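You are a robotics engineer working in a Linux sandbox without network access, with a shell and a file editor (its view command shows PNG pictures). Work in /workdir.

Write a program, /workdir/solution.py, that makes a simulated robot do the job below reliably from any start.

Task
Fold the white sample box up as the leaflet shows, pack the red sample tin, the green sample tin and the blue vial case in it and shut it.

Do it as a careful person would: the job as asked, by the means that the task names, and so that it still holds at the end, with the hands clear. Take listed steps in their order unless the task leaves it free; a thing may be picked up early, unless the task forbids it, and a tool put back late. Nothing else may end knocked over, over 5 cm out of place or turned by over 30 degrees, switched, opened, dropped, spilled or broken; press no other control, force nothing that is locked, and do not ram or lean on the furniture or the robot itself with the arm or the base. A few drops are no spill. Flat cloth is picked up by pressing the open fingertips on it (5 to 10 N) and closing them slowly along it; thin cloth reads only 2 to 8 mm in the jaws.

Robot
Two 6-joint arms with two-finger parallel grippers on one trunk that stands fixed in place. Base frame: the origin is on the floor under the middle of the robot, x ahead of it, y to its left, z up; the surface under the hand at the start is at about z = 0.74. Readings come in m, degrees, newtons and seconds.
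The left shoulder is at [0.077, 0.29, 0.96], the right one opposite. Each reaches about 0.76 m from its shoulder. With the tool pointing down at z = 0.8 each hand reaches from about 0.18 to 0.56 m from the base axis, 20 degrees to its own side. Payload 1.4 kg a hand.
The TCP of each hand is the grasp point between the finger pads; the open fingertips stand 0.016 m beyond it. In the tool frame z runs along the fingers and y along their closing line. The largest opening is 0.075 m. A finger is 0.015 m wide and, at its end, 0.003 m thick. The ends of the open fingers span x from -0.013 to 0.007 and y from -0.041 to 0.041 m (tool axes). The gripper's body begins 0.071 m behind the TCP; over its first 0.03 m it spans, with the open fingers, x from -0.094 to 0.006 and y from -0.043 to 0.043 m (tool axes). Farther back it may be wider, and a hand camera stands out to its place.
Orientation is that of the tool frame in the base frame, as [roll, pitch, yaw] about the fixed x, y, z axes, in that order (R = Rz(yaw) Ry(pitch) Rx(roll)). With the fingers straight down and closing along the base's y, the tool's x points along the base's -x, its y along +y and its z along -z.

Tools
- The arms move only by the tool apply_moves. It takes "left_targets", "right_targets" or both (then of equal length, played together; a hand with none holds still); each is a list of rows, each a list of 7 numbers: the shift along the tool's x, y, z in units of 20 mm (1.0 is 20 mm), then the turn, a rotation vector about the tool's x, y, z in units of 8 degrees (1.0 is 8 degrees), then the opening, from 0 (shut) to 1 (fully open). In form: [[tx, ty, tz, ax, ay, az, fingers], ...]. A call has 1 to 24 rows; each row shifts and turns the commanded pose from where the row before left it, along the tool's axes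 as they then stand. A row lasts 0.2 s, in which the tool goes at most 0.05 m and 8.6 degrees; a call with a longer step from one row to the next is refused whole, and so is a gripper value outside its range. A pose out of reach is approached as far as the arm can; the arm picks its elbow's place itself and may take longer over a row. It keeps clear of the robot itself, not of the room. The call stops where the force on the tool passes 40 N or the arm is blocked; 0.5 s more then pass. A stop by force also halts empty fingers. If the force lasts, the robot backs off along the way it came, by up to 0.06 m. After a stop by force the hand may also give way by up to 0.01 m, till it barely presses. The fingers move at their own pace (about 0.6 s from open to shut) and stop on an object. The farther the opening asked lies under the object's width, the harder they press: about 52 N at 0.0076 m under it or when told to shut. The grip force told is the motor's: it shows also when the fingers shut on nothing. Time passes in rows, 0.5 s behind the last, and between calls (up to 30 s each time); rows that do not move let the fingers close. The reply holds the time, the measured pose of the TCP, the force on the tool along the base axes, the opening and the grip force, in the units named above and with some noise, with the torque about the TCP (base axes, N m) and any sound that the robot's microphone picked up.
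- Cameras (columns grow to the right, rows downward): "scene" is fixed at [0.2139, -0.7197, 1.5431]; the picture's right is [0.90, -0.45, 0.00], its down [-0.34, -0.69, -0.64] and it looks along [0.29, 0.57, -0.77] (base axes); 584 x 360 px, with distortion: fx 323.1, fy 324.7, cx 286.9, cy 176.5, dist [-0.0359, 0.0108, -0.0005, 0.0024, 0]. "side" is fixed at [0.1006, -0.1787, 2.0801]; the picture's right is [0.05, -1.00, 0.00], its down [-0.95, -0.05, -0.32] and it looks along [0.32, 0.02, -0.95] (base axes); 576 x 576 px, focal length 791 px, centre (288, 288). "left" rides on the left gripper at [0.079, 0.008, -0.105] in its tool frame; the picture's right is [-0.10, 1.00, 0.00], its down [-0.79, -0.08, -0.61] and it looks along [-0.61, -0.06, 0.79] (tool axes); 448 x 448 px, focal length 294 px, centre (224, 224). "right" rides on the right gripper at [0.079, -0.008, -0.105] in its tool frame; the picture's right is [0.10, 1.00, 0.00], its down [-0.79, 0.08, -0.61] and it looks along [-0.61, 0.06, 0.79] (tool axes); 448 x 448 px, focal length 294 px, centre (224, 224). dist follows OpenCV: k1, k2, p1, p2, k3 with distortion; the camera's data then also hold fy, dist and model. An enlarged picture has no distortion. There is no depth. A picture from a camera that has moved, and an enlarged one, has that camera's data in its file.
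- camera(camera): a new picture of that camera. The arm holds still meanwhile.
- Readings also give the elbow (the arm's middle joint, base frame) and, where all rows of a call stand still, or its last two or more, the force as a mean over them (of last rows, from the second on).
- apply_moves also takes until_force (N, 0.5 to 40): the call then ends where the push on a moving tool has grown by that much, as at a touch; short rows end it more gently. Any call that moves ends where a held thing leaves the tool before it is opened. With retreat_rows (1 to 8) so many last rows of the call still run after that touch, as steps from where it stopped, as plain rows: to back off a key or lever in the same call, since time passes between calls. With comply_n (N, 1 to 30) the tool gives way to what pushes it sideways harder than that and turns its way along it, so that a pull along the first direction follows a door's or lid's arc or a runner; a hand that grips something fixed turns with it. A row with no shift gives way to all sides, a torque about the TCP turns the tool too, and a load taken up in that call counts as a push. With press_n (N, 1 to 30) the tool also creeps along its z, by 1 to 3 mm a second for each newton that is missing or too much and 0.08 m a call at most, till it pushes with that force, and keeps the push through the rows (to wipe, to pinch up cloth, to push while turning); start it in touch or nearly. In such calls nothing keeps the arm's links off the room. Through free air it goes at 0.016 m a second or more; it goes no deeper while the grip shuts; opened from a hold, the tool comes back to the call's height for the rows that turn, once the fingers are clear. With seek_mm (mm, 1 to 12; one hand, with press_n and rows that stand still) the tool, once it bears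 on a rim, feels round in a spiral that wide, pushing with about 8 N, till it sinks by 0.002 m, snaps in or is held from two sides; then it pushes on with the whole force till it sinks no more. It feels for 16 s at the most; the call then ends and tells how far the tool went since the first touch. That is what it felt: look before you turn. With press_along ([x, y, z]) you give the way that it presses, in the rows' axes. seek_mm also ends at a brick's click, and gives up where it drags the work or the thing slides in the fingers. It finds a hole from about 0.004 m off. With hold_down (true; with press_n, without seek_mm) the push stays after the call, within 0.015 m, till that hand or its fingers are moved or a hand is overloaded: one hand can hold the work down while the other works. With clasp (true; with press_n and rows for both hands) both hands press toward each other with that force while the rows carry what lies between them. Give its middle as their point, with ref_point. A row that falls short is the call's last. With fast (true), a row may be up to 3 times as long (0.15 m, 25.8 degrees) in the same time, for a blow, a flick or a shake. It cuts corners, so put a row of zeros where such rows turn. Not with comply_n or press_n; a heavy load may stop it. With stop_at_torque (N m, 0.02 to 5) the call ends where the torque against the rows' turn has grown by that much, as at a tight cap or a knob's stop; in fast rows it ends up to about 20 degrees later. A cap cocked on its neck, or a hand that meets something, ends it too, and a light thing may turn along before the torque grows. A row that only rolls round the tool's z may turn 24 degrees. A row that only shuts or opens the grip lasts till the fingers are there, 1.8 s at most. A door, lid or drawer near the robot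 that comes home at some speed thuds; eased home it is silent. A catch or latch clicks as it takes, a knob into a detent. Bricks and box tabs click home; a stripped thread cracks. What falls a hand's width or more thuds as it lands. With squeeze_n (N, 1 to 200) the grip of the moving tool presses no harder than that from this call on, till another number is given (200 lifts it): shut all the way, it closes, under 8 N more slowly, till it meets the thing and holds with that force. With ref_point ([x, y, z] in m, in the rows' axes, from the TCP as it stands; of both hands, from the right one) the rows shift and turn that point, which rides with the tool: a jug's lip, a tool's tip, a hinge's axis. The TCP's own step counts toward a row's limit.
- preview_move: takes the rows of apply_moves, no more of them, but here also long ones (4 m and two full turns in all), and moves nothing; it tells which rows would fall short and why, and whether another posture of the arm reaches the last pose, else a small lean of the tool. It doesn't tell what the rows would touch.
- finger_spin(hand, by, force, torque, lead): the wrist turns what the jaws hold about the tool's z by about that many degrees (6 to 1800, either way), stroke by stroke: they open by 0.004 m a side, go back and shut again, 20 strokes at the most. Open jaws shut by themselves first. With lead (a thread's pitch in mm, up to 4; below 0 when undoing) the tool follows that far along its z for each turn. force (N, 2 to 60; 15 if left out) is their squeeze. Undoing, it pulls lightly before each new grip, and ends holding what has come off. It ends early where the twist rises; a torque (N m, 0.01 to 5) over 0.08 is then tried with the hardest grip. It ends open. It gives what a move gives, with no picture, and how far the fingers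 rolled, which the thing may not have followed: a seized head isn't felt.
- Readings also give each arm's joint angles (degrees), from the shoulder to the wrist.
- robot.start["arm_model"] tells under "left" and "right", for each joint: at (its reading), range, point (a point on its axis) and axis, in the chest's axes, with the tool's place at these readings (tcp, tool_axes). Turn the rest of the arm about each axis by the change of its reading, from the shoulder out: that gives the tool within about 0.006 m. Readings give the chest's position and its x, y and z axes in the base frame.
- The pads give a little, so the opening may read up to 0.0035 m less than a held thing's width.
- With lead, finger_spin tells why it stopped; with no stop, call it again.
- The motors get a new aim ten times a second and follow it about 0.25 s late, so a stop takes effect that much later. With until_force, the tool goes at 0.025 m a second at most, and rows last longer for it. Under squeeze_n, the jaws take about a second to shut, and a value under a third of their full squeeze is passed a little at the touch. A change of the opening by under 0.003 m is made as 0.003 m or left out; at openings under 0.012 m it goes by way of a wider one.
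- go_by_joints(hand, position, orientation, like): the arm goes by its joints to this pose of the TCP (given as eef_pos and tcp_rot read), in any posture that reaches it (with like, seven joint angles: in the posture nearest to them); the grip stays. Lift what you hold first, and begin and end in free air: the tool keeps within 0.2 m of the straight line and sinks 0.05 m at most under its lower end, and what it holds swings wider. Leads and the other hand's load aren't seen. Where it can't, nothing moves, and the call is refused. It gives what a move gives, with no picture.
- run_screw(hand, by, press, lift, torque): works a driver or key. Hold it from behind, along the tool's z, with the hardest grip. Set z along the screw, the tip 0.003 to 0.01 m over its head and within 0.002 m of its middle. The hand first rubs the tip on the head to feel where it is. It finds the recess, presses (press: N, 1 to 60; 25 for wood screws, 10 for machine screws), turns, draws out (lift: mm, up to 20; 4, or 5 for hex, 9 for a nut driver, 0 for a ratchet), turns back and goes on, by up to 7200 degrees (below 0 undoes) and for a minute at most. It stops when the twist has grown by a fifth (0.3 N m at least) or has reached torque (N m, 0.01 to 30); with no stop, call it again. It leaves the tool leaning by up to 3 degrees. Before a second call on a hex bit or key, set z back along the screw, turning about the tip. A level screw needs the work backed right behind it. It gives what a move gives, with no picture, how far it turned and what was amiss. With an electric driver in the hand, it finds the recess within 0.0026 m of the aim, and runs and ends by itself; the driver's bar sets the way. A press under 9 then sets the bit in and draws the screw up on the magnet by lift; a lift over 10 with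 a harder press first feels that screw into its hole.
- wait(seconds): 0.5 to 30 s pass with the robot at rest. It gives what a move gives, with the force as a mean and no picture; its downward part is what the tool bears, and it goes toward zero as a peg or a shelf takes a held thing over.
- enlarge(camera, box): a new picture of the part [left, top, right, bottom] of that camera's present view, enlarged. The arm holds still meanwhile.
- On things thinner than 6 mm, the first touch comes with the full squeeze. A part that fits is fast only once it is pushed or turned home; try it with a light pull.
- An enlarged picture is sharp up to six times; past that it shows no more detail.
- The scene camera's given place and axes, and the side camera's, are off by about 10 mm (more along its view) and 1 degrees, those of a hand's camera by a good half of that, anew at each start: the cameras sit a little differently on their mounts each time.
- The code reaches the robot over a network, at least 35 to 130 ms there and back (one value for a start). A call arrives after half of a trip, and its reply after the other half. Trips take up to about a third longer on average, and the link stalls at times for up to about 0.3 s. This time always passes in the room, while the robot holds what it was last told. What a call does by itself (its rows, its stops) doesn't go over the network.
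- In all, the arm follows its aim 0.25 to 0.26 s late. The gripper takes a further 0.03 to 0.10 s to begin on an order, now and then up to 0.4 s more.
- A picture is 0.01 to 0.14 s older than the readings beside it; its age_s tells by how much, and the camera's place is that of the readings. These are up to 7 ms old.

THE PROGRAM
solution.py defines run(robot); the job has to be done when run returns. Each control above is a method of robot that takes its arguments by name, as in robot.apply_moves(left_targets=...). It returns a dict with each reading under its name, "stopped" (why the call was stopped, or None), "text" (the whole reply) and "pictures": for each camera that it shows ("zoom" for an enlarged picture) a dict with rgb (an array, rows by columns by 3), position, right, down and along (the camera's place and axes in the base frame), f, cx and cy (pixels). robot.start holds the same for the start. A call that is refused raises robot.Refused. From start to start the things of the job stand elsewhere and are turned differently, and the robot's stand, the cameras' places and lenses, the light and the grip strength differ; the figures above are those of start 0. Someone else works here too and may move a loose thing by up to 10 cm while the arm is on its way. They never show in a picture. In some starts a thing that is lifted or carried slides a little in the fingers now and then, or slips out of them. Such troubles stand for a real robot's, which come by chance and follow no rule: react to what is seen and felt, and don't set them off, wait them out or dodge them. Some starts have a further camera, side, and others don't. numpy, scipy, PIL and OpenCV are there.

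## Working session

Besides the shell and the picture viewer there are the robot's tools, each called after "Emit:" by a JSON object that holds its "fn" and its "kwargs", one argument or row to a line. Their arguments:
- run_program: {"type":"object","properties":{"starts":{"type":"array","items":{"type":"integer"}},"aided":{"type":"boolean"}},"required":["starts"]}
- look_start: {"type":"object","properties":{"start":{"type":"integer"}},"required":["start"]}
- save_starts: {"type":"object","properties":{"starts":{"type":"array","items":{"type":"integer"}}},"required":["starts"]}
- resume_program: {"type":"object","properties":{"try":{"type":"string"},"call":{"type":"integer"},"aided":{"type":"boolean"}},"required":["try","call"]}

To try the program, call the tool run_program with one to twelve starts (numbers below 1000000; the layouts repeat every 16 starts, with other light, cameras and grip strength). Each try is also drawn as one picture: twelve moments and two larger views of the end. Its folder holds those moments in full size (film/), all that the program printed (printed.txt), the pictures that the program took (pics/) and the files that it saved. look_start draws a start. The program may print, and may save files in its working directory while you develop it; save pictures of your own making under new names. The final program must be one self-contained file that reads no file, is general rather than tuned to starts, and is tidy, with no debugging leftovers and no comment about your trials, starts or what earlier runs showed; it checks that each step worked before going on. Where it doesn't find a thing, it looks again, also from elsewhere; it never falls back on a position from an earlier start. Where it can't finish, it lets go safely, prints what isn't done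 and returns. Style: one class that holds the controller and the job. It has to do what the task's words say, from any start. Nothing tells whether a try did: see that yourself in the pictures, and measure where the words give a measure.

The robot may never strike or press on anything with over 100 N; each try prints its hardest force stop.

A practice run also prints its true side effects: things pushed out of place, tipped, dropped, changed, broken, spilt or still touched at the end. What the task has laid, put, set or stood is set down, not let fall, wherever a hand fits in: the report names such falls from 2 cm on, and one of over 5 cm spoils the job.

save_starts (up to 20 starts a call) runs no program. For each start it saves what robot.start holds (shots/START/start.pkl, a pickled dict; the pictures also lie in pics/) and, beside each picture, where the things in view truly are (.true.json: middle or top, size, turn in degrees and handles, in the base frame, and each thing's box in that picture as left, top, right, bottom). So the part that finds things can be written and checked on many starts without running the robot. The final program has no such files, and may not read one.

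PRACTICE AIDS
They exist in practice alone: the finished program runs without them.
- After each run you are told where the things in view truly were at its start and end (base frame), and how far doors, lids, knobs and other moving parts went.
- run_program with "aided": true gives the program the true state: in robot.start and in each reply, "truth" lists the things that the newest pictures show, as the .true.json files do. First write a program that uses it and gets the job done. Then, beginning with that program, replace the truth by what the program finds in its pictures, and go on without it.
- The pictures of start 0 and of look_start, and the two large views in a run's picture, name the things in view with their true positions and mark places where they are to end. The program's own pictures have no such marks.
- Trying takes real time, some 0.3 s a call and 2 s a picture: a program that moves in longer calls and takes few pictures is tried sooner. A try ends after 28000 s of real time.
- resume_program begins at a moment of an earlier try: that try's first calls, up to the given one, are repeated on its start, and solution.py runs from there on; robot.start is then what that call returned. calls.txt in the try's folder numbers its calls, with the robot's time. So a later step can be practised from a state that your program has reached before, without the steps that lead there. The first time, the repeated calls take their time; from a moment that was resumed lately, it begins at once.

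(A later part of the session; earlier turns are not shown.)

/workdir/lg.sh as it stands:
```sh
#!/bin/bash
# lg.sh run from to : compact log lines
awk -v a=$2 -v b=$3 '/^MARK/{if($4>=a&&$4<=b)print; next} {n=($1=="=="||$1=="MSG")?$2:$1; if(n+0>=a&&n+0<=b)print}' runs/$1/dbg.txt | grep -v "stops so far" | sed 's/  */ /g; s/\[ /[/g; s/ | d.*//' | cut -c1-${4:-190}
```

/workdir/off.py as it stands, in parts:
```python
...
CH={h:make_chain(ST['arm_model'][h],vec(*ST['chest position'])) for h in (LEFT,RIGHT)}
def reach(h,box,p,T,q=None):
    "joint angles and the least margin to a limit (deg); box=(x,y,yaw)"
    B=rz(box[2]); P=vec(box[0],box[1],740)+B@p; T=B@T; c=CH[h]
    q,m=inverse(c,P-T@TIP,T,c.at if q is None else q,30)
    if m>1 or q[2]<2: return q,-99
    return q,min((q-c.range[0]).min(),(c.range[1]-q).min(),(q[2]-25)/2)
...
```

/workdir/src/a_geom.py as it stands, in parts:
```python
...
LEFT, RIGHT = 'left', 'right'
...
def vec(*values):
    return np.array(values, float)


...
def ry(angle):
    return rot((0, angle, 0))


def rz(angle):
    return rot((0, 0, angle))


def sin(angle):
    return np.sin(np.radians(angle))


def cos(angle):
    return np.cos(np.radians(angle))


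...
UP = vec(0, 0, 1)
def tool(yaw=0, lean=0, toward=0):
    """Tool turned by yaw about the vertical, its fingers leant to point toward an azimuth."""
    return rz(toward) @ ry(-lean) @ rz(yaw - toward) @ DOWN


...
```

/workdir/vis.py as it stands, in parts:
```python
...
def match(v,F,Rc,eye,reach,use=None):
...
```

```bash
cd /workdir
./lg.sh 073_start9 100 195 210; head -c 1500 runs/073_start9/calls.txt | head -5
```

```text
101 look r ok 188 - 13 dp [-0.8 0.7 0.3] dr [-0.1 -0. -0.1] ns=-1(39, 0)
103 look r ok 189 - 18 dp [1. -0.3 0. ] dr [-0.2 -0.1 -0. ] ns=-0(39, 0)
107 bite near side 46 16 -4.5 r [-117.9 -40.4 0.5] e [-4.5 -5. -0.3] r [-0.6 0.8 -0.5] F [-2.8 -2.4 25.3] w 39.9 g 8 fbe=-41
110 look r ok 189 - 14 dp [-3.9 2.1 0.8] dr [0.1 -0.1 -0.6] ns=-1(39, 0)
112 look r ok 186 - 16 dp [-0.4 -0.8 -0.3] dr [-0.1 0.1 0. ] ns=-1(39, 0)
 MSG 114 stopped in row 6 (right hand): the force on the tool passed its limit at 40 N (the readings are from after the stop); the commanded pose is now the measured one
== 114 t=225 MISHAP a move was cut short (stopped in row 6 (right hand): the force on the tool passed its limit at 40 N (the readings are from after the stop); the commanded pose is now the measured one) fbe=-4
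== 120 t=232 break the crease of the near side fbe=-41 ns=1
122 look r ok 187 - 17 dp [-1.9 -0.7 -0. ] dr [-0.1 -0. -0.2] ns=1(39, 0)
 MSG 124 stopped in row 5 (right hand): the force on the tool passed its limit at 40 N (the readings are from after the stop); the commanded pose is now the measured one
== 124 t=240 MISHAP a move was cut short (stopped in row 5 (right hand): the force on the tool passed its limit at 40 N (the readings are from after the stop); the commanded pose is now the measured one) fbe=-4
== 130 t=247 break the crease of the near side fbe=-41 ns=1
132 look r ok 182 - 12 dp [-1.4 0.1 0. ] dr [-0. 0. 0.] ns=1(39, 0)
136 bite near side 46 16 -3.5 r [-116. -39.9 0.9] e [-2.3 -4.9 -0.3] r [-0.6 0.2 -0.3] F [-2.5 -0.6 20.1] w 44.1 g 8 fbe=-41
138 roll r [-101.4 -35.3 13.5] e [3.5 -0.3 -5.4] r [-0.3 -0.6 -0.2] F [-5. -2.1 19.7] w 37.2 g 0 fbe=-41
141 look r ok 187 - 3 dp [0.4 0.8 0. ] dr [-0. 0.1 0.1] ns=0(39, 0)
143 look r ok 187 - 15 dp [0.7 -0.5 -0.1] dr [-0.1 -0.1 -0.1] ns=-0(39, 0)
147 bite near side 46 16 -4.5 r [-117.5 -39.9 0.9] e [-4.5 -4.2 0. ] r [-0.2 1.1 -0.6] F [-4.5 1.3 22.7] w 40.3 g 12 fbe=-41
150 look r ok 189 - 21 dp [0.1 1.2 0.4] dr [0.1 -0. -0.6] ns=-1(39, 0)
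152 look r ok 186 - 11 dp [-0.6 -0.5 -0.3] dr [-0.1 0.1 0. ] ns=-0(39, 0)
 MSG 154 stopped in row 4 (right hand): the force on the tool passed its limit at 40 N (the readings are from after the stop); the commanded pose is now the measured one
== 154 t=293 MISHAP a move was cut short (stopped in row 4 (right hand): the force on the tool passed its limit at 40 N (the readings are from after the stop); the commanded pose is now the measured one) fbe=-4
== 160 t=299 break the crease of the near side fbe=-41 ns=1
163 look r ok 184 - 16 dp [-0.7 -0.3 0.4] dr [0.1 -0.1 -0.2] ns=1(39, 0)
167 bite near side 46 16 -3.5 r [-115.1 -38.2 1.3] e [-1.5 -3.2 -0. ] r [-0.4 0.1 -0.1] F [-2.8 -1.2 18.6] w 43.3 g 8 fbe=-41
169 roll r [-101.9 -36.3 12.6] e [3. -1.3 -6.3] r [-0.3 -0.7 0. ] F [-5. -1.1 19.6] w 36.9 g 0 fbe=-41 nbe=1
172 look r ok 189 - 11 dp [-2.2 -2. -0.2] dr [0. 0.2 -0.5] ns=1(39, 0)
174 look r ok 192 - 13 dp [1. -0.5 -0.1] dr [-0. -0.1 -0. ] ns=1(39, 0)
178 bite near side 46 16 -4.5 r [-118.2 -39.5 1. ] e [-5.3 -4. 0.1] r [-0.7 1.1 -0.5] F [-3.1 0.2 24.7] w 40.7 g 8 fbe=-41 nbe=1
181 look r ok 189 - 4 dp [-2.8 -0.1 0. ] dr [0. 0. 0.6] ns=0(39, 0)
183 look r ok 186 - 9 dp [0.1 0.3 0. ] dr [0. 0. 0.1] ns=0(39, 0)
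 MSG 185 stopped in row 5 (right hand): the force on the tool passed its limit at 40 N (the readings are from after the stop); the commanded pose is now the measured one
== 185 t=347 MISHAP a move was cut short (stopped in row 5 (right hand): the force on the tool passed its limit at 40 N (the readings are from after the stop); the commanded pose is now the measured one) fbe=-4
1 0.9 s go_by_joints
2 1.7 s go_by_joints
3 1.7 s camera
4 1.8 s camera
5 4.8 s apply_moves
```

```bash
cd /workdir && for s in 2 4 8 7 12; do echo "--- $s"; grep -B3 "MSG.*passed its limit" runs/073_start$s/dbg.txt | sed 's/  */ /g; s/\[ /[/g; s/ | d.*//' | cut -c1-170; done
```

```text
--- 2
MARK 6 call 32 t=56
== 32 t=56 slide the blank to the left
34 look r ok 144 - 12 dp [-0.9 1.1 -0.5] dr [0.1 0.2 0.3] 
 MSG 36 stopped in row 10 (right hand): the force on the tool passed its limit at 40 N (the readings are from after the stop); the commanded pose is now the measured one
--
127 roll r [88.5 -219.4 12.3] e [-7.3 2.6 -5.1] r [-0.3 0.9 0.3] F [-1. -1.2 10.9] w 26.0 g 0 fs=28 nbe=-38 nw=20
130 look r ok 121 - 5 dp [1.9 2.6 0. ] dr [0.1 -0. 0.6] fw=4(45, 0)
132 look r ok 111 - 6 dp [0.6 -0.4 0.1] dr [0. -0.1 -0.1] fw=3(45, 0)
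 MSG 134 stopped in row 3 (right hand): the force on the tool passed its limit at 40 N (the readings are from after the stop); the commanded pose is now the measured one
--- 4
65 slid r [14.2 -26.8 0.8] e [-11.4 4. -2.2] r [1.1 2.1 2. ] F [-11.4 3.4 15.7] w 74.8 g 0
68 look r ok 138 - 6 dp [1. -0.7 0.4] dr [-0. -0.1 0.1] 
70 look r ok 87 - 1 dp [-0.9 -3.6 -0.5] dr [-0.2 0.3 0. ] ns=0(13, 0)
 MSG 72 stopped in row 7 (right hand): the force on the tool passed its limit at 40 N (the readings are from after the stop); the commanded pose is now the measured one
--
MARK 14 call 150 t=294
== 150 t=294 break the crease of the flap fs=28 fw=28 nbe=-38 nw=23
152 look r ok 102 - 0 dp [-0.8 2.1 0.4] dr [0.5 -0.1 -0.2] flap=2(47, 0)
 MSG 154 stopped in row 5 (right hand): the force on the tool passed its limit at 40 N (the readings are from after the stop); the commanded pose is now the measured one
--- 8
MARK 10 call 76 t=147
== 76 t=147 break the crease of the near wing nbe=-39 nfe=-39
78 look r ok 37 - 16 dp [-3.4 5.1 -0.9] dr [0.4 0.1 0.3] nw=-1(17, 0)
 MSG 80 stopped in row 5 (right hand): the force on the tool passed its limit at 40 N (the readings are from after the stop); the commanded pose is now the measured one
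--- 7
MARK 13 call 89 t=184
== 89 t=184 break the crease of the far wing fs=28 nbe=-37
91 look r ok 123 - 1 dp [0.1 0.3 0.2] dr [0.2 -0. -0.3] fw=1(45, 0)
 MSG 93 stopped in row 5 (right hand): the force on the tool passed its limit at 40 N (the readings are from after the stop); the commanded pose is now the measured one
--- 12
MARK 10 call 109 t=202
== 109 t=202 break the crease of the near wing fbe=-41 ns=22
111 look r ok 107 - 1 dp [4.1 1.6 1.5] dr [0.5 -0.4 0.1] nw=-0(26, 0)
 MSG 114 stopped in row 2 (right hand): the force on the tool passed its limit at 40 N (the readings are from after the stop); the commanded pose is now the measured one
```

```bash
cd /workdir && cat > pst.py <<'E'
"pinch statistics: pst.py run-prefixes"
import sys,glob,re
for pre in sys.argv[1:]:
  for d in sorted(glob.glob(f'/workdir/runs/{pre}_start*')):
    L=open(d+'/dbg.txt').read().split('\n'); out=[]
    for i,l in enumerate(L):
        m=re.match(r'(\d+) bite (.*?) (\d+) (\d+) (\S+) [lr] \[(.*?)\] e \[(.*?)\] r \[(.*?)\] F \[(.*?)\] w (\S+) g (\S+)',l)
        if not m: continue
        r=re.search(r' roll .* F \[(.*?)\] w (\S+) g (\S+)',L[i+1]); e=[float(x) for x in m[7].split()]; rr=[float(x) for x in m[8].split()]; F=[float(x) for x in m[9].split()]
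        ok=r and float(r[3])>3.5
        out.append(f"{m[2]:9s} {m[3]}/{m[4]:2s} t{m[5]:4s} z{float(m[6].split()[2]):4.1f} e{e[0]:5.1f}{e[1]:5.1f} r{rr[0]:5.1f}{rr[1]:5.1f} N{F[2]:3.0f} w{m[10]} g{m[11]:2s} "+(f"-> w{r[2]} g{r[3]:2s}" if r else '')+(' OK' if ok else ' --'))
    print(d[-10:]); print('\n'.join('  '+o for o in out))
E
python3 pst.py 070 073 | awk '/start/{s=$1; next}{print s,$0}' | sort -k2,3 -s | cut -c1-110
```

```text
070_start4 
070_start9 
070_start0   far side  54/0  t-2   z-2.5 e -5.3  2.1 r  0.1  1.3 N 21 w45.8 g10 -> w45.1 g6  OK
70_start13   far side  54/0  t-2   z-2.0 e -6.6  1.4 r -0.1  1.5 N 22 w44.6 g9  -> w44.5 g8  OK
070_start2   far side  54/0  t-2   z-0.6 e -6.3 -0.3 r -0.2  1.8 N 21 w46.5 g13 -> w44.0 g8  OK
070_start8   far side  54/0  t-2   z-2.5 e -7.0  0.6 r -0.3  1.8 N 21 w47.2 g10 -> w45.4 g8  OK
73_start12   far side  54/0  t-2   z-0.5 e -7.4  0.6 r -0.2  1.6 N 23 w45.4 g12 -> w44.8 g7  OK
073_start2   far side  54/0  t-2   z-0.2 e -6.3  0.2 r -0.1  1.5 N 22 w46.5 g14 -> w45.2 g6  OK
073_start4   far side  54/0  t-2   z-1.8 e -7.0  4.7 r  0.4  1.7 N 21 w46.8 g12 -> w43.8 g10 OK
073_start7   far side  54/0  t-2   z-3.9 e -6.4  3.2 r  0.5  1.6 N 19 w46.0 g10 -> w45.2 g7  OK
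073_start8   far side  54/0  t-2   z-2.9 e -8.0  2.6 r  0.1  1.5 N 20 w46.4 g11 -> w45.4 g8  OK
073_start9   far side  54/0  t-2   z-3.4 e -6.7  0.6 r -0.0  1.8 N 22 w46.0 g10 -> w44.1 g11 OK
070_start0   far wing  54/0  t-2   z-3.4 e -8.5  0.8 r  0.7  2.1 N 20 w37.2 g11 -> w36.5 g8  OK
70_start13   far wing  54/0  t-2   z-2.8 e -8.8  0.8 r  0.3  2.3 N 20 w38.1 g10 -> w37.4 g7  OK
070_start2   far wing  54/0  t-2   z-2.9 e -7.4  3.3 r  0.8  2.0 N 19 w34.3 g22 -> w28.0 g0  --
070_start2   far wing  54/0  t-1   z-1.3 e -8.1  1.5 r  0.3  2.5 N 20 w35.5 g15 -> w28.8 g0  --
070_start2   far wing  54/0  t-3.5 z-1.4 e -5.9  2.4 r  0.8  1.6 N 21 w36.5 g10 -> w28.8 g0  --
070_start8   far wing  54/0  t-2   z-2.7 e-10.0  0.3 r  0.3  2.4 N 20 w38.9 g13 -> w37.4 g6  OK
73_start12   far wing  54/0  t-2   z-1.4 e -7.5  1.5 r  0.4  2.1 N 20 w37.1 g13 -> w27.2 g0  --
73_start12   far wing  54/0  t-1   z-0.9 e -9.2  3.1 r  0.3  2.3 N 21 w37.8 g13 -> w37.1 g10 OK
073_start2   far wing  54/0  t-2   z-1.2 e -8.3  1.5 r  0.2  2.1 N 21 w35.7 g12 -> w26.0 g0  --
073_start2   far wing  54/0  t-2   z-1.4 e -8.3  2.8 r  0.4  2.1 N 21 w37.2 g12 -> w27.5 g0  --
073_start2   far wing  54/0  t-1   z-1.3 e -9.3  1.6 r  0.5  2.4 N 22 w37.0 g15 -> w36.2 g11 OK
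073_start4   far wing  54/0  t-2   z-2.0 e -7.1  0.6 r  0.0  2.3 N 20 w36.8 g12 -> w36.4 g11 OK
073_start7   far wing  54/0  t-2   z-3.9 e -8.6  0.3 r  0.4  2.4 N 20 w37.2 g11 -> w36.7 g7  OK
073_start8   far wing  54/0  t-2   z-2.0 e -8.8 -1.9 r  0.3  2.4 N 20 w39.2 g11 -> w37.4 g7  OK
070_start0   flap      54/0  t-2   z-2.2 e -0.2  4.8 r  0.8  0.5 N 19 w36.3 g11 -> w36.1 g10 OK
70_start13   flap      54/0  t-2   z-1.8 e -1.1  4.3 r  1.4  0.6 N 19 w38.9 g10 -> w37.1 g6  OK
070_start2   flap      54/0  t-2   z-0.4 e  1.7  4.9 r  1.5  0.2 N 21 w37.0 g13 -> w36.5 g10 OK
070_start8   flap      54/0  t-2   z-0.8 e -1.3  4.8 r  1.6  0.5 N 21 w38.9 g10 -> w37.4 g7  OK
73_start12   flap      54/0  t-2   z 0.1 e -0.9  3.3 r  0.7  0.6 N 22 w37.1 g13 -> w25.3 g0  --
73_start12   flap      54/0  t-1   z 0.4 e -1.7  4.5 r  1.9  0.4 N 21 w37.1 g14 -> w36.5 g11 OK
073_start2   flap      54/0  t-2   z-0.7 e  0.1  4.7 r  1.5  0.8 N 22 w36.2 g12 -> w36.2 g12 OK
073_start4   flap      54/0  t-2   z-1.0 e -0.3  5.4 r  2.1  0.4 N 19 w37.6 g13 -> w36.8 g9  OK
073_start7   flap      54/0  t-2   z-2.5 e -1.3  4.7 r  1.2  0.7 N 21 w36.9 g13 -> w36.4 g11 OK
073_start8   flap      54/0  t-2   z-0.7 e  0.9  4.0 r  0.8  0.3 N 21 w37.4 g12 -> w36.7 g8  OK
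073_start2   inner     46/0  t-2   z-3.5 e -3.8 -4.0 r -0.8  0.2 N 15 w41.8 g13 -> w41.5 g12 OK
073_start4   inner     46/0  t-2   z-2.1 e -3.8 -3.0 r -0.7  0.3 N 17 w42.8 g13 -> w42.8 g13 OK
70_start13   inner     46/16 t-2   z-2.2 e -7.7 -1.8 r -0.6  1.1 N 14 w41.0 g13  --
70_start13   inner     46/16 t-2   z-2.0 e -6.3 -2.0 r -0.6  1.0 N 14 w41.1 g9  -> w41.0 g8  OK
070_start0   inner     46/24 t-2   z-0.1 e -9.2 -1.5 r -1.1  2.0 N 17 w42.9 g12 -> w42.5 g9  OK
070_start2   inner     46/24 t-2   z-1.4 e-10.1 -1.3 r -0.9  1.6 N 17 w42.0 g10 -> w33.0 g0  --
070_start2   inner     46/24 t-1   z-1.2 e -8.6 -3.2 r -1.5  1.4 N 17 w41.5 g9  -> w32.0 g0  --
070_start2   inner     46/24 t-3.5 z-1.3 e -9.7  1.3 r  0.0  1.5 N 18 w37.7 g9   --
070_start2   inner     46/24 t-2   z-0.9 e-10.0 -2.8 r -1.3  1.7 N 17 w40.5 g7  -> w34.5 g0  --
070_start2   inner     46/24 t-1   z-1.1 e -9.0 -2.0 r -1.7  1.8 N 18 w39.0 g11 -> w32.0 g0  --
070_start2   inner     46/24 t-3.5 z-1.2 e -9.0  1.0 r -0.1  1.4 N 20 w37.5 g7   --
070_start2   inner     46/24 t-2   z-1.2 e -8.6 -1.6 r -1.2  1.7 N 17 w41.8 g9  -> w31.8 g0  --
070_start2   inner     46/24 t-1   z-1.0 e -9.3 -3.1 r -1.5  2.0 N 17 w42.0 g10 -> w31.8 g0  --
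070_start2   inner     46/24 t-3.5 z-1.0 e -9.2  1.8 r -0.2  1.7 N 18 w37.5 g8   --
070_start2   inner     46/24 t-2   z-1.1 e-11.2 -1.2 r -1.4  2.0 N 17 w38.5 g8   --
070_start2   inner     46/24 t-1   z-1.0 e -8.3 -2.9 r -1.9  1.7 N 16 w42.5 g10 -> w42.3 g9  OK
070_start8   inner     46/24 t-2   z 1.0 e -7.8 -0.2 r -0.7  1.3 N 19 w42.8 g10 -> w42.8 g9  OK
73_start12   inner     46/8  t-2   z-1.5 e -4.9 -1.7 r -1.0  0.5 N 16 w42.2 g10 -> w42.2 g9  OK
073_start7   inner     46/8  t-2   z-1.2 e -5.4 -1.2 r -0.8  0.9 N 17 w43.2 g9  -> w42.9 g8  OK
073_start8   inner     46/8  t-2   z-0.1 e -3.4 -2.1 r -0.7  0.2 N 16 w42.8 g12 -> w42.5 g9  OK
070_start0   near side 46/16 t-3.5 z 0.3 e  0.6 -4.3 r -0.9 -0.6 N 18 w46.9 g11 -> w45.1 g7  OK
70_start13   near side 46/16 t-3.5 z 1.3 e -2.6 -6.2 r -1.0  0.2 N 21 w44.5 g8  -> w44.3 g7  OK
070_start2   near side 42/0  t-3.5 z 0.9 e  0.9  1.1 r  0.6 -0.7 N 19 w45.5 g13 -> w45.5 g10 OK
070_start8   near side 38/0  t-3.5 z-0.9 e  0.6  1.7 r  0.9 -0.6 N 18 w47.5 g11 -> w46.1 g7  OK
73_start12   near side 46/16 t-3.5 z 1.9 e -2.8 -5.0 r -0.8  0.3 N 23 w45.1 g6  -> w44.5 g10 OK
073_start2   near side 42/0  t-3.5 z 0.6 e  1.5  2.4 r  0.6 -1.0 N 19 w46.5 g6  -> w45.5 g8  OK
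073_start4   near side 44/0  t-3.5 z-0.4 e -0.5  2.1 r  0.5  0.0 N 17 w43.2 g9  -> w43.0 g8  OK
073_start7   near side 46/24 t-3.5 z-1.7 e -1.3 -5.4 r -1.3 -0.7 N 19 w46.3 g13 -> w44.2 g7  OK
073_start8   near side 38/0  t-3.5 z-1.7 e  1.3  1.4 r  0.7 -0.8 N 19 w47.5 g10 -> w46.1 g6  OK
073_start9   near side 46/16 t-3.5 z 0.4 e -2.8 -5.8 r -0.8  0.4 N 22 w44.1 g8  -> w36.9 g0  --
073_start9   near side 46/16 t-4.5 z 0.5 e -4.5 -5.0 r -0.6  0.8 N 25 w39.9 g8   --
073_start9   near side 46/16 t-3.5 z 0.9 e -2.3 -4.9 r -0.6  0.2 N 20 w44.1 g8  -> w37.2 g0  --
073_start9   near side 46/16 t-4.5 z 0.9 e -4.5 -4.2 r -0.2  1.1 N 23 w40.3 g12  --
073_start9   near side 46/16 t-3.5 z 1.3 e -1.5 -3.2 r -0.4  0.1 N 19 w43.3 g8  -> w36.9 g0  --
073_start9   near side 46/16 t-4.5 z 1.0 e -5.3 -4.0 r -0.7  1.1 N 25 w40.7 g8   --
070_start0   near wing 44/0  t-3.5 z-0.5 e  2.3  2.6 r  0.7 -1.1 N 13 w37.2 g14 -> w36.5 g11 OK
70_start13   near wing 46/0  t-3.5 z-0.5 e  2.1  0.4 r  0.7 -0.9 N 15 w37.0 g11 -> w36.6 g10 OK
070_start2   near wing 42/0  t-3.5 z-0.0 e  2.1 -0.4 r  0.4 -1.0 N 19 w38.0 g15 -> w37.5 g11 OK
070_start8   near wing 44/0  t-3.5 z-0.5 e  1.2  2.5 r  0.7 -0.5 N 17 w36.4 g10 -> w36.4 g8  OK
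73_start12   near wing 46/0  t-3.5 z-0.2 e  0.2  0.4 r  0.1 -0.4 N 19 w36.8 g12 -> w36.2 g10 OK
073_start2   near wing 42/0  t-3.5 z 0.6 e  1.2  1.0 r  0.2 -0.8 N 19 w36.7 g13 -> w36.5 g10 OK
073_start4   near wing 46/0  t-3.5 z-0.7 e  0.0  0.9 r  0.5 -0.3 N 16 w35.6 g11 -> w35.4 g10 OK
073_start7   near wing 46/0  t-3.5 z-2.2 e  1.4  2.4 r  0.8 -0.8 N 15 w37.7 g11 -> w37.4 g10 OK
073_start8   near wing 46/0  t-3.5 z-0.9 e  1.0  2.9 r  0.8 -0.7 N 15 w38.9 g9  -> w37.4 g8  OK
```

```bash
cd /workdir && python3 - <<'E'
exec(open('off.py').read())
def st(spot,outward,length,inset,lean,width,skew):
    out=rz(outward)[:,0]; along=out*cos(lean)+UP*sin(lean)
    return vec(*spot,3)-inset*out+along*width/2, tool((outward+90)%180,lean,outward)@ry(-skew)
for box in ((404,-58,0),(420,-77,0),(404,-100,0),(404,-130,0),(425,-130,0),(404,-130,8),(404,-58,8),(404,-58,-8)):
  for Y in (-35,-60):
    o=[]
    for skew in (0,8,16):
        best=max([r for r in range(20,56,2) if reach(RIGHT,box,*st((-86.5,Y),180,49.3,-3,r,44.3,skew))[1]>2.5] or [0]); o.append(best)
    print(box,Y,o,reach(RIGHT,box,*st((-86.5,Y),180,49.3,-3,40,44.3,0))[0])
print(CH[RIGHT].range)
E
```

```text
(404, -58, 0) -35 [42, 46, 48] [ 35.3  63.1  69.5  81.8  68.2 -61.5]
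(404, -58, 0) -60 [44, 46, 50] [ 32.5  60.3  75.4  79.6  69.8 -64. ]
(420, -77, 0) -35 [40, 44, 46] [ 32.   64.1  67.6  83.7  70.1 -64.4]
(420, -77, 0) -60 [42, 44, 46] [ 29.2  61.5  73.2  81.6  71.7 -66.8]
(404, -100, 0) -35 [44, 46, 50] [ 30.5  58.7  78.9  78.3  71.  -65.7]
(404, -100, 0) -60 [46, 48, 50] [ 27.4  56.6  83.4  76.7  72.8 -68.3]
(404, -130, 0) -35 [46, 48, 50] [ 26.8  56.2  84.2  76.4  73.2 -68.9]
(404, -130, 0) -60 [46, 48, 50] [ 23.5  54.5  87.9  75.1  75.2 -71.6]
(425, -130, 0) -35 [42, 44, 46] [ 25.5  60.   76.4  80.7  73.9 -69.9]
(425, -130, 0) -60 [44, 44, 46] [ 22.3  58.2  80.3  79.3  75.9 -72.6]
(404, -130, 8) -35 [44, 46, 46] [ 27.   56.6  83.8  78.   77.9 -75.2]
(404, -130, 8) -60 [46, 46, 46] [ 23.6  55.4  86.4  77.1  80.1 -78. ]
(404, -58, 8) -35 [40, 42, 44] [ 35.5  63.8  68.5  84.4  72.7 -68.2]
(404, -58, 8) -60 [40, 44, 44] [ 32.5  61.6  73.2  82.5  74.5 -70.7]
(404, -58, -8) -35 [44, 48, 54] [ 35.   62.1  70.9  78.4  64.  -54.4]
(404, -58, -8) -60 [46, 50, 54] [ 32.5  58.9  77.8  75.8  65.3 -56.8]
[[-148.  -88.    2.  -88.    2. -118.]
 [ 173.  118.  175.   88.  178.  118.]]
```

```bash
cd /workdir && ./lg.sh 073_start2 290 320 200; echo; ./lg.sh 073_start4 288 325 200
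```

```text
293 look l ok 95 - 1 dp [-3.5 0.1 -1.8] dr [0.2 0.3 -0.7] 
296 look r ok 135 - 39 dp [3.5 0.2 0.8] dr [0.4 -0.3 0.6] nw=21(29, 0)
298 look r ok 135 - 35 dp [0.2 -0.1 -0.1] dr [0.1 0. -0.1] nw=21(30, 0)
300 look r ok 133 - 36 dp [0.2 -0.1 -0.1] dr [0. -0. -0.] nw=21(31, 0)
== 300 t=622 MISHAP the hand does not get to its place fw=28 flap=26 nbe=93 nw=20
== 306 t=630 fold the near wing fw=28 flap=26 nbe=93 nw=20
309 look l ok 97 - 1 dp [0.5 0.8 -0.1] dr [-0. -0.1 0.1] 
312 look r ok 160 - 30 dp [-0.3 -0.8 -0.2] dr [0.1 0. -0.1] nw=21(47, 0)
313 high r [-138.6 -214. 13.5] e [0.4 1.3 -0.9] r [0.1 -0. 0.1] F [-2.6 0.4 1.5] w 0.0 g 41 fw=28 flap=26 nbe=93 nw=20
314 low r [-126.8 -215.6 9.1] e [0.5 -0.6 0.3] r [0.1 -0.2 0.2] F [-2.7 -0.2 1.1] w 0.0 g 42 fw=28 flap=26 nbe=93 nw=20
315 leg 31 r [-117.4 -215. 11.7] e [3.1 -0.1 0.4] r [-0.2 -0.8 -0. ] F [-6.6 -0.1 -2. ] w 0.0 g 42 fw=28 flap=26 nbe=93 nw=23
316 leg 49 r [-115.4 -215.4 15.7] e [-3. -0.4 -1.2] r [-0.2 0.5 0.1] F [-7.5 1.1 -0.6] w 0.0 g 42 fw=28 flap=26 nbe=93 nw=29
317 leg 68 r [-107.3 -217.4 21.9] e [-5.9 -2.4 -2.2] r [-0.2 1.2 -0.2] F [-8.2 -0.2 -1.3] w 0.0 g 41 fw=28 flap=26 nbe=93 nw=39
318 leg 87 r [-94.6 -217.7 30.4] e [-5.8 -2.7 -0.8] r [-0.5 1.2 -0.2] F [-10.9 -0.4 2.1] w 0.0 g 42 fw=28 flap=26 nbe=93 nw=57
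319 leg 105 r [-68.3 -214.9 35.4] e [9.8 0.1 3.4] r [-0.3 -2.1 0.1] F [-7. -1.6 1.8] w 0.0 g 41 fw=28 flap=26 nbe=93 nw=98
320 leg 124 r [-58.7 -214.5 31.3] e [10.1 0.7 2.6] r [0.3 -2. 0.2] F [-6.6 -0.9 4.3] w 0.0 g 42 fw=28 flap=26 nbe=93 nw=117

291 look l ok 99 - 3 dp [-0.2 -0.2 -3. ] dr [0.3 0.2 -0. ] 
294 look r ok 156 - 6 dp [2.3 -0.3 -0.1] dr [0.2 -0. 0.3] nw=22(46, 0)
295 high r [-139.4 -215.5 14.4] e [-0.6 0.4 -0.4] r [-0.1 0. 0.2] F [-2.8 0.1 1.4] w 0.0 g 44 fw=27 flap=27 nbe=92 nw=22
296 low r [-126.6 -214.1 9.6] e [0.4 0.9 0.3] r [0. -0.2 0.2] F [-3.4 -0.2 2.2] w 0.0 g 44 fw=27 flap=27 nbe=92 nw=22
297 leg 32 r [-118.5 -214.9 12.3] e [1.5 -0.2 0.6] r [-0.1 -0.4 0.2] F [-6.4 1.1 -0.5] w 0.0 g 44 fw=27 flap=27 nbe=92 nw=25
298 leg 51 r [-117.2 -215.5 14.7] e [-5.7 -0.4 -2.6] r [-0.1 0.6 -0. ] F [-8. 1. -2.7] w 0.0 g 44 fw=27 flap=27 nbe=92 nw=28
299 leg 69 r [-109.4 -216.8 22.2] e [-8.7 -1.8 -2.5] r [-0.2 1.8 0.1] F [-8. 1.7 -2. ] w 0.0 g 43 fw=27 flap=27 nbe=92 nw=41
300 leg 88 r [-95.3 -217.4 31. ] e [-7.2 -2.4 -0.5] r [-0.2 1.3 -0.2] F [-12.9 -2.2 6. ] w 0.0 g 43 fw=27 flap=27 nbe=92 nw=62
301 leg 106 r [-66.7 -215.8 35.1] e [11. -0.8 3.1] r [-0.4 -2.5 0.1] F [-7. 0.1 1.7] w 0.0 g 44 fw=27 flap=27 nbe=92 nw=105
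302 leg 124 r [-59. -214.7 31.1] e [9.1 0.3 2.3] r [-0.3 -2.2 -0.2] F [-7.6 -0.8 3.9] w 0.0 g 44 fw=27 flap=27 nbe=92 nw=121
303 leg 143 r [-51.8 -214.3 25. ] e [8. 0.7 2.5] r [0.1 -1.5 0.2] F [-4.7 -1.2 4. ] w 0.0 g 44 fw=27 flap=27 nbe=92 nw=138
304 leg 161 r [-47.2 -213.4 15.9] e [6.9 1.6 2.2] r [0.2 -1.4 0.1] F [-2.1 0.1 4.9] w 0.0 g 44 fw=27 flap=27 nbe=92 nw=156
305 peak r [-47. -213.4 15.5] e [7.1 1.6 1.8] r [0.2 -1.3 0.1] F [-0.9 -0.3 5.5] w 0.0 g 43 fw=27 flap=27 nbe=92 nw=157
307 look r ok 82 - 12 dp [-6.5 3.4 0.5] dr [0.1 -0.1 -1.9] nw=91(33, 4)
== 307 t=619 fold the near wing fw=27 flap=27 nbe=92
309 look r ok 99 - 13 dp [-0.5 -0.2 -0. ] dr [0.1 0.1 0. ] nw=91(34, 9)
310 high r [-104.5 -214.9 38.3] e [-2.6 0.4 -0.4] r [0. 0.2 0.3] F [-2.5 -0. 0.9] w 0.0 g 44 fw=27 flap=27 nbe=92
311 low r [-90.3 -214.8 33.7] e [-0.3 0.2 0.6] r [-0. -0.1 0.1] F [-4.1 -0. 0.3] w 0.0 g 44 fw=27 flap=27 nbe=92
312 leg 101 r [-81.1 -215. 31.7] e [-0.9 -0.1 -0.7] r [-0.1 0.1 0.2] F [-4. -0.1 0.7] w 0.0 g 44 fw=27 flap=27 nbe=92 nw=98
313 leg 117 r [-70.6 -214.3 30.7] e [1.6 0.8 0.3] r [-0.1 -0.2 0.1] F [-5.9 -1.2 1.8] w 0.0 g 44 fw=27 flap=27 nbe=92 nw=116
314 leg 133 r [-61.7 -214.3 27. ] e [2.3 0.7 0.8] r [0.3 -0.6 0.2] F [-4.5 0.7 1.9] w 0.0 g 44 fw=27 flap=27 nbe=92 nw=132
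315 leg 149 r [-54.8 -214.4 18.7] e [2.8 0.6 -1. ] r [0.3 -0.6 0.1] F [-5.4 0.3 3.2] w 0.0 g 44 fw=27 flap=27 nbe=92 nw=152
316 leg 165 r [-52. -213.9 10.4] e [1.3 1.1 -1.1] r [0.2 -0.4 0.1] F [-2.7 0.2 4.8] w 0.0 g 44 fw=27 flap=27 nbe=92 nw=167
317 peak r [-51.9 -213.9 10.2] e [1.4 1.1 -1.3] r [0.3 -0.2 0. ] F [-3.5 0.7 4.7] w 0.0 g 44 fw=27 flap=27 nbe=92 nw=168
319 look r ok 85 - 7 dp [0.2 0.2 0.2] dr [0.1 -0.1 -0.1] nw=99(32, 3)
MARK 25 call 319 t=639
== 319 t=639 fold the far wing fw=27 flap=27 nbe=92 nw=100
321 look r ok 54 - 1 dp [0.5 2.9 -0.3] dr [0.3 0. 0. ] fw=28(42, 0)
322 high r [142.1 -204.9 20. ] e [0.1 0.6 2.8] r [0.2 -0.2 0. ] F [5.5 0.6 -0.6] w 0.0 g 43 fw=27 flap=27 nbe=92 nw=100
323 low r [127.8 -204.6 6.4] e [-3.1 0.4 -4.8] r [0.3 0.2 0. ] F [5.5 -0.3 -1.1] w 0.0 g 44 fw=27 flap=27 nbe=92 nw=100
324 leg 38 r [123.2 -204.2 11.6] e [-0.4 0.8 -1.9] r [-0.1 0.1 -0. ] F [8. -0.8 -2. ] w 0.0 g 44 fw=36 flap=27 nbe=92 nw=100
325 leg 55 r [118.2 -204.3 17.2] e [3.5 0.7 -1.8] r [-0.1 -0.3 -0. ] F [8.8 0.1 -2.2] w 0.0 g 44 fw=46 flap=27 nbe=92 nw=100
```

```bash
cd /workdir && ./lg.sh 073_start2 270 296 200; echo; ./lg.sh 073_start8 236 290 200; grep -h "^29[3-9] " runs/073_start2/joints.txt | cut -c1-150
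```

```text
270 look r ok 196 - 42 dp [-2.3 -1.1 -1.8] dr [-0.4 0.2 0.3] 
273 look l ok 105 - 48 dp [1.7 -0.4 0.2] dr [-0. -0.3 0.1] inner=21(22, 20)
274 low l [-56. 190.8 10.2] e [2. -0.2 0.6] r [-0. -0.4 -0.3] F [-4.7 1.6 0.9] w 0.0 g 41 ffe=88 inner=20 nbe=93
275 over l [-53.3 65.8 63.6] e [4.8 -3.3 -2. ] r [-1.3 -1. 0.4] F [-3.5 3.3 3.4] w 57.8 g 0 inner=66 nbe=93 top=16
276 down l [-53. 78.3 21.6] e [5. 9.9 -9. ] r [1.4 -1.2 -0.7] F [1.1 -4.5 3.8] w 38.2 g 2 inner=138 nbe=93 top=14
 MSG 277 stopped in row 3 (left hand): the held thing left the tool; the commanded pose is now the measured one
279 squeezed l [-53.2 77. 20.4] e [6.2 -1.6 -2.9] r [-1.2 -1.6 -0.1] F [2.3 -1.9 0.9] w 9.2 g 47 inner=126 nbe=93 top=50
281 pressed l [-54.6 75.5 20.1] e [2.8 -1.7 -1.2] r [-0.9 -0.6 -0.2] F [-6.4 4. 9. ] w 13.2 g 3 inner=125 nbe=93 top=45
282 pressed l [-54.4 75. 18. ] e [3.6 -1. 2. ] r [-0.6 -0.6 -0.2] F [-6.2 4.1 16.4] w 13.0 g 2 inner=124 nbe=93 top=47
 MSG 283 stopped in row 1 (left hand): the held thing left the tool; the commanded pose is now the measured one
284 pressed l [-54.7 75.1 13.1] e [3.2 -1. -0.9] r [-0.2 -1.3 -0.9] F [2.3 -1.4 23. ] w 13.0 g 2 inner=111 nbe=93 top=62
 MSG 287 heard: click, click
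287 pressed l [-55.1 76.2 7.2] e [2.9 0.2 -4.8] r [0.9 -1.5 -1. ] F [0.8 -0.7 28.4] w 12.7 g 0 nbe=93
MARK 24 call 289 t=601
== 289 t=601 fold the near wing nbe=93
293 look l ok 95 - 1 dp [-3.5 0.1 -1.8] dr [0.2 0.3 -0.7] 
296 look r ok 135 - 39 dp [3.5 0.2 0.8] dr [0.4 -0.3 0.6] nw=21(29, 0)

237 look l ok 64 - 16 dp [2.1 -1.6 1. ] dr [-0.3 -0.4 0. ] inner=20(5, 0)
238 low l [-59.5 190. 8.6] e [-1.5 -1.3 -0.6] r [0.1 0.2 -0.1] F [-5.1 3.7 2.9] w 0.0 g 37 inner=20 nbe=92
239 over l [-58.9 69.8 62.3] e [-0.9 0.8 -3.4] r [-0.5 0.7 0.1] F [-5.4 5.9 2.7] w 58.0 g 0 inner=71 nbe=92 top=15
240 down l [-57.8 78.6 25.4] e [0.2 10.3 -5.3] r [2. -0.2 -1.2] F [-5.7 -0.7 5.7] w 37.8 g 2 inner=138 nbe=92 top=13
242 squeezed l [-58. 76.1 25.3] e [-0.3 -1.4 2. ] r [-0.5 -0.4 -0.6] F [2. -2. 1.1] w 11.5 g 34 inner=129 nbe=92 top=41
244 pressed l [-58.6 75.5 25.9] e [-1.4 -2.7 5.2] r [-0.2 -0. -0.4] F [-8.9 4. 10.5] w 14.0 g 9 inner=128 nbe=92 top=39
245 pressed l [-59.1 74.9 25. ] e [-1.1 -1.1 9.1] r [0.2 -0.1 -0.5] F [-4.8 3.3 16.8] w 14.0 g 8 inner=128 nbe=92 top=40
246 pressed l [-59.4 76. 24.5] e [-1.9 0.4 10.3] r [0.8 0.1 -0.4] F [-2.8 1.2 25.6] w 14.0 g 8 inner=127 nbe=92 top=42
 MSG 247 stopped in row 4 (left hand): the arm was blocked; the commanded pose is now the measured one
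== 247 t=522 MISHAP a move was cut short (stopped in row 4 (left hand): the arm was blocked; the commanded pose is now the measured one) inner=126 nbe=92 top=43
== 252 t=529 roll the front wall over the ears front=88 inner=118 nbe=92 top=32
256 look r ok 102 - 76 dp [2.8 -2.6 0.1] dr [-0.1 -0.1 -0.6] 
259 look l ok 32 - 21 dp [0.3 0.1 0.1] dr [-0. -0.1 0.1] front=52(0, 0) top=24(0, 0) inner=72(23, 18)
260 low l [-58. 75.8 45.1] e [-0. 1.3 -0.8] r [-0. -0.1 0.1] F [-4.4 0.9 2.1] w 74.5 g 0 front=52 inner=76 nbe=92 top=21
262 over l [-58. 60.6 45.1] e [-1. -1.5 0.7] r [-0.8 0.3 0.5] F [-5.1 6.7 1.7] w 54.0 g 1 inner=76 nbe=92 top=21
263 down l [-56.4 62.4 24.3] e [1.6 -2.8 -5.2] r [-0. -0.8 0.3] F [-5.6 5.8 5.3] w 33.8 g 0 inner=110 nbe=92 top=32
 MSG 264 stopped in row 2 (left hand): the held thing left the tool; the commanded pose is now the measured one
266 squeezed l [-57.2 76.2 23.8] e [1.4 -2.2 1. ] r [-0.7 -1. -0.5] F [3.9 -3.1 2.3] w 9.4 g 41 inner=126 nbe=92 top=50
268 pressed l [-57.3 75. 25.5] e [-0.2 -2.9 4.7] r [-0.2 -0.1 -0.4] F [-7.5 3.2 10.6] w 13.3 g 2 inner=125 nbe=92 top=45
269 pressed l [-57.4 74.7 24.6] e [0.6 -1.3 8.6] r [-0. -0.1 -0.4] F [-4.9 2.7 19. ] w 13.3 g 2 inner=122 nbe=92 top=48
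270 pressed l [-58.5 75.6 23.5] e [-1. -0.1 9.3] r [0.2 0.1 -0.4] F [-2. 1. 25.4] w 13.7 g 3 inner=118 nbe=92 top=52
 MSG 273 heard: click, click
273 pressed l [-60.7 77.7 15.8] e [-2.7 1.7 3.8] r [0.7 0.2 -0.9] F [-0.4 0.5 30. ] w 13.0 g 0 nbe=92
MARK 24 call 275 t=571
== 275 t=571 fold the near wing nbe=92
279 look l ok 82 - 3 dp [-0.9 2.9 -4.9] dr [0.8 0.1 -0.1] 
282 look r ok 143 - 16 dp [0.8 0.7 0.8] dr [0.3 -0.3 0.2] nw=22(28, 0)
284 look r ok 139 - 17 dp [-0.1 0.1 -0.2] dr [0. 0. -0.1] nw=22(29, 0)
286 look r ok 140 - 9 dp [0.1 -0.1 -0.2] dr [-0. -0. -0.] nw=22(29, 0)
== 286 t=591 MISHAP the hand does not get to its place fw=27 flap=27 nbe=92 nw=22
294 0 48.331 62.752 65.422 19.43 74.884 47.503 0.094 0.512 0.336 0.034 -0.559 0.105 -1.0 1.0 1.0 1.0 1.0 -1.0 0.0 4.398 2.515 5.539 4.53 -1.423 0.0 0.
295 1 21.982 -13.153 156.207 21.351 84.776 -59.983 -4.451 0.554 3.034 -15.205 -13.251 0.632 1.0 1.0 1.0 -1.0 -1.0 -1.0 0.0 0.0 0.0 0.0 0.0 0.0 -0.0 0.
297 1 22.872 -13.686 156.552 21.693 85.587 -58.517 -4.177 0.093 2.961 -14.672 -11.903 1.755 1.0 1.0 1.0 -1.0 1.0 1.0 0.0 0.0 0.0 0.0 0.0 0.0 -0.0 0.0 
299 1 22.947 -13.739 156.553 21.766 85.622 -58.571 -4.765 0.474 2.971 -14.868 -11.964 1.34 1.0 1.0 1.0 -1.0 1.0 0.811 0.0 0.0 0.0 0.0 0.0 0.0 -0.0 0.0
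```

```bash
cd /workdir && ./lg.sh 073_start8 345 417 200
```

```text
345 leg 85 r [-2.6 -284.7 31.3] e [-2.6 6.6 1. ] r [0.9 0.7 0.3] F [3.6 -4.1 -0.7] w 0.0 g 40 fw=96 flap=89 nbe=92 nw=101
346 leg 100 r [-2.9 -277.7 30.9] e [-2.3 4.4 -1.1] r [0.9 0.3 -0.3] F [4.2 -4.3 0.8] w 0.0 g 40 fw=96 flap=101 nbe=92 nw=101
347 leg 116 r [-1.9 -269.8 29.7] e [-2. 4. -0.7] r [1. 0.3 -0. ] F [2.5 -4.1 -0.1] w 0.0 g 39 fw=96 flap=116 nbe=92 nw=101
348 peak r [-1.9 -269.3 29.6] e [-1.9 4.5 -0.8] r [1. 0.2 -0.1] F [1.9 -4. -0.3] w 0.0 g 39 fw=96 flap=117 nbe=92 nw=101
350 look r ok 51 - 3 dp [0.6 0. 0. ] dr [-0.1 -0. -0. ] flap=69(0, 0)
MARK 27 call 350 t=701
== 350 t=701 raise the lid fw=96 flap=67 nbe=92 nw=101
354 look l ok 109 - 75 dp [-1. -2.1 0.6] dr [-0.1 -0.2 0.3] 
357 look r ok 43 - 25 dp [-0.2 0.6 0.3] dr [0.2 -0. -0.1] flap=69(0, 0)
359 flap held r [-2.1 -288.8 17.1] e [-2.1 1.3 -2.1] r [0.2 0.1 -0.2] F [-2.4 -0.7 3.2] w 2.5 g 22 flap=68 nbe=92
360 lifted r [-2.3 -185.4 186.9] e [-2.3 -1.1 -1.3] r [0.4 0.3 0.4] F [-6.3 -4.4 -4.4] w 2.5 g 22 flap=51 lid=11 nbe=92
363 look r ok 116 - 17 dp [0.6 0.3 0. ] dr [0.1 -0.1 -0.2] back=16(12, 0) lid=-1(0, 0) flap=67(33, 4)
366 peak r [-3.7 -22.3 163.6] e [-3.7 -1.8 -1.7] r [-0.1 0.9 0.2] F [-0.6 -0.9 2.8] w 0.0 g 35 back=90 flap=66 lid=28 nw=101
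370 look l ok 137 - 46 dp [0.7 -1.4 0.3] dr [-0.1 -0.1 0. ] back=43(5, 0) lid=11(0, 0)
MARK 28 call 370 t=752
== 370 t=752 pack the red sample tin fw=96 flap=66 lid=12 nw=101
372 items r [368. 238.7 -0.7] y1 m0.2 T[352. 250. -0.5 114. 0. ]; g [430.9 268.5 -2.5] y173 m0.4 T[413. 282. -0.5 154. 0. ]; b [577.3 246.5 -7.6] y139 m0.8 T[551. 266. -0.5 -39. 0. ];
374 picked l [-33.9 256.2 -1.7] e [-1.3 0.4 -2.7] r [0.2 0.1 0.3] F [-1.1 -0.2 6.3] w 47.5 g 40 back=43 fw=96 flap=66 lid=12 nw=101
377 look l ok 81 - 41 dp [1. 3. -1.1] dr [0.4 0. 0.1] 
377 items r [3. -0.2 -2. ] y180 m0.3 T[372. 25. 57.5 23. 1. ];
379 set down l [-31.4 29.4 3.3] e [-1.4 -0.6 -0.7] r [-0.1 0.3 0.1] F [-0.4 -0.5 7. ] w 47.5 g 40 back=43 flap=66 lid=12 nbe=92
382 items r [381. 10.3 -0.5] y3 m0.3 T[371. 25. 2.5 23. 0. ];
MARK 29 call 382 t=778
== 382 t=778 pack the green sample tin back=42 flap=66 lid=11 nbe=92
384 items g [429.1 269.6 -2.9] y2 m0.3 T[413. 282. -0.5 154. 0. ]; b [572.1 246.4 -8.3] y138 m0.9 T[551. 266. -0.5 -39. 0. ];
386 picked l [29.8 287.3 -2.3] e [-0.7 3. -3.3] r [0.4 0.1 -0.1] F [-1.2 0.6 6.1] w 47.2 g 40 back=42 fw=96 flap=66 lid=11 nw=101
389 look l ok 52 - 17 dp [-1.8 1.9 -0.7] dr [0.3 0.4 0.3] 
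389 items g [2.5 -0.3 -3.5] y2 m0.4 T[375. -43. 60.5 63. 0. ];
391 set down l [-30.4 -30.3 3.5] e [-0.4 1.2 -0.5] r [0.2 0.2 -0.2] F [-3.6 3.7 5.7] w 47.2 g 39 back=35 flap=66 lid=10
394 items r [377.5 3.9 0. ] y109 m3.8 T[371. 25. 2.5 23. 0. ]; g [382.8 -51.5 -3.2] y4 m0.6 T[378. -34. 2.5 63. 0. ];
MARK 30 call 394 t=804
== 394 t=804 pack the blue vial case back=35 flap=66 lid=10
397 items b [566.1 249.6 -6.2] y139 m0.7 T[551. 266. -0.5 -39. 0. ];
398 on item l [163.7 261.2 16.6] e [-2.9 2.2 -4.5] r [0.5 0.5 0.3] F [0. 0.6 12.1] w 0.0 g 36 back=35 fw=96 flap=66 lid=10 nw=99
399 drawn l [78.5 264.6 16.9] e [-15.4 2.1 -4.1] r [0.6 3.2 0.1] F [4.3 -0.6 9.2] w 0.0 g 36 back=35 fw=96 flap=66 lid=10 nw=99
403 items b [483.6 248.5 -5.4] y138 m0.6 T[468. 264. -0.5 -39. 0. ];
405 picked l [81.7 262.3 -2.3] e [-1.8 0.8 -3.3] r [0.3 0.1 -0.3] F [-1.5 0.5 5. ] w 41.4 g 40 back=35 fw=96 flap=66 lid=10 nw=99
408 look l BAD 13 - 52 dp [0.1 -0.2 0.1] dr [-0. -0. -0.] 
== 408 t=836 MISHAP the box is not where it was back=35 flap=66 lid=10
412 set down l [29.5 8.5 3.6] e [-4.6 0.7 1.6] r [0.7 0.4 -0.4] F [0.7 -1.6 8.4] w 41.4 g 40 back=35 flap=66 lid=10
415 items r [384.4 6.5 2.1] y173 m0.5 T[371. 25. 2.5 23. 0. ]; g [397.4 -55.5 0. ] y161 m4.4 T[378. -34. 2.5 63. 0. ]; b [446. -14.8 -2.6] y92 m0.5 T[433. 8. 2.5 -86. 0. ];
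== 416 t=851 pack the blue vial case back=35 flap=66 lid=10
== 416 t=851 MISHAP a pose is out of reach back=35 flap=66 lid=10
```

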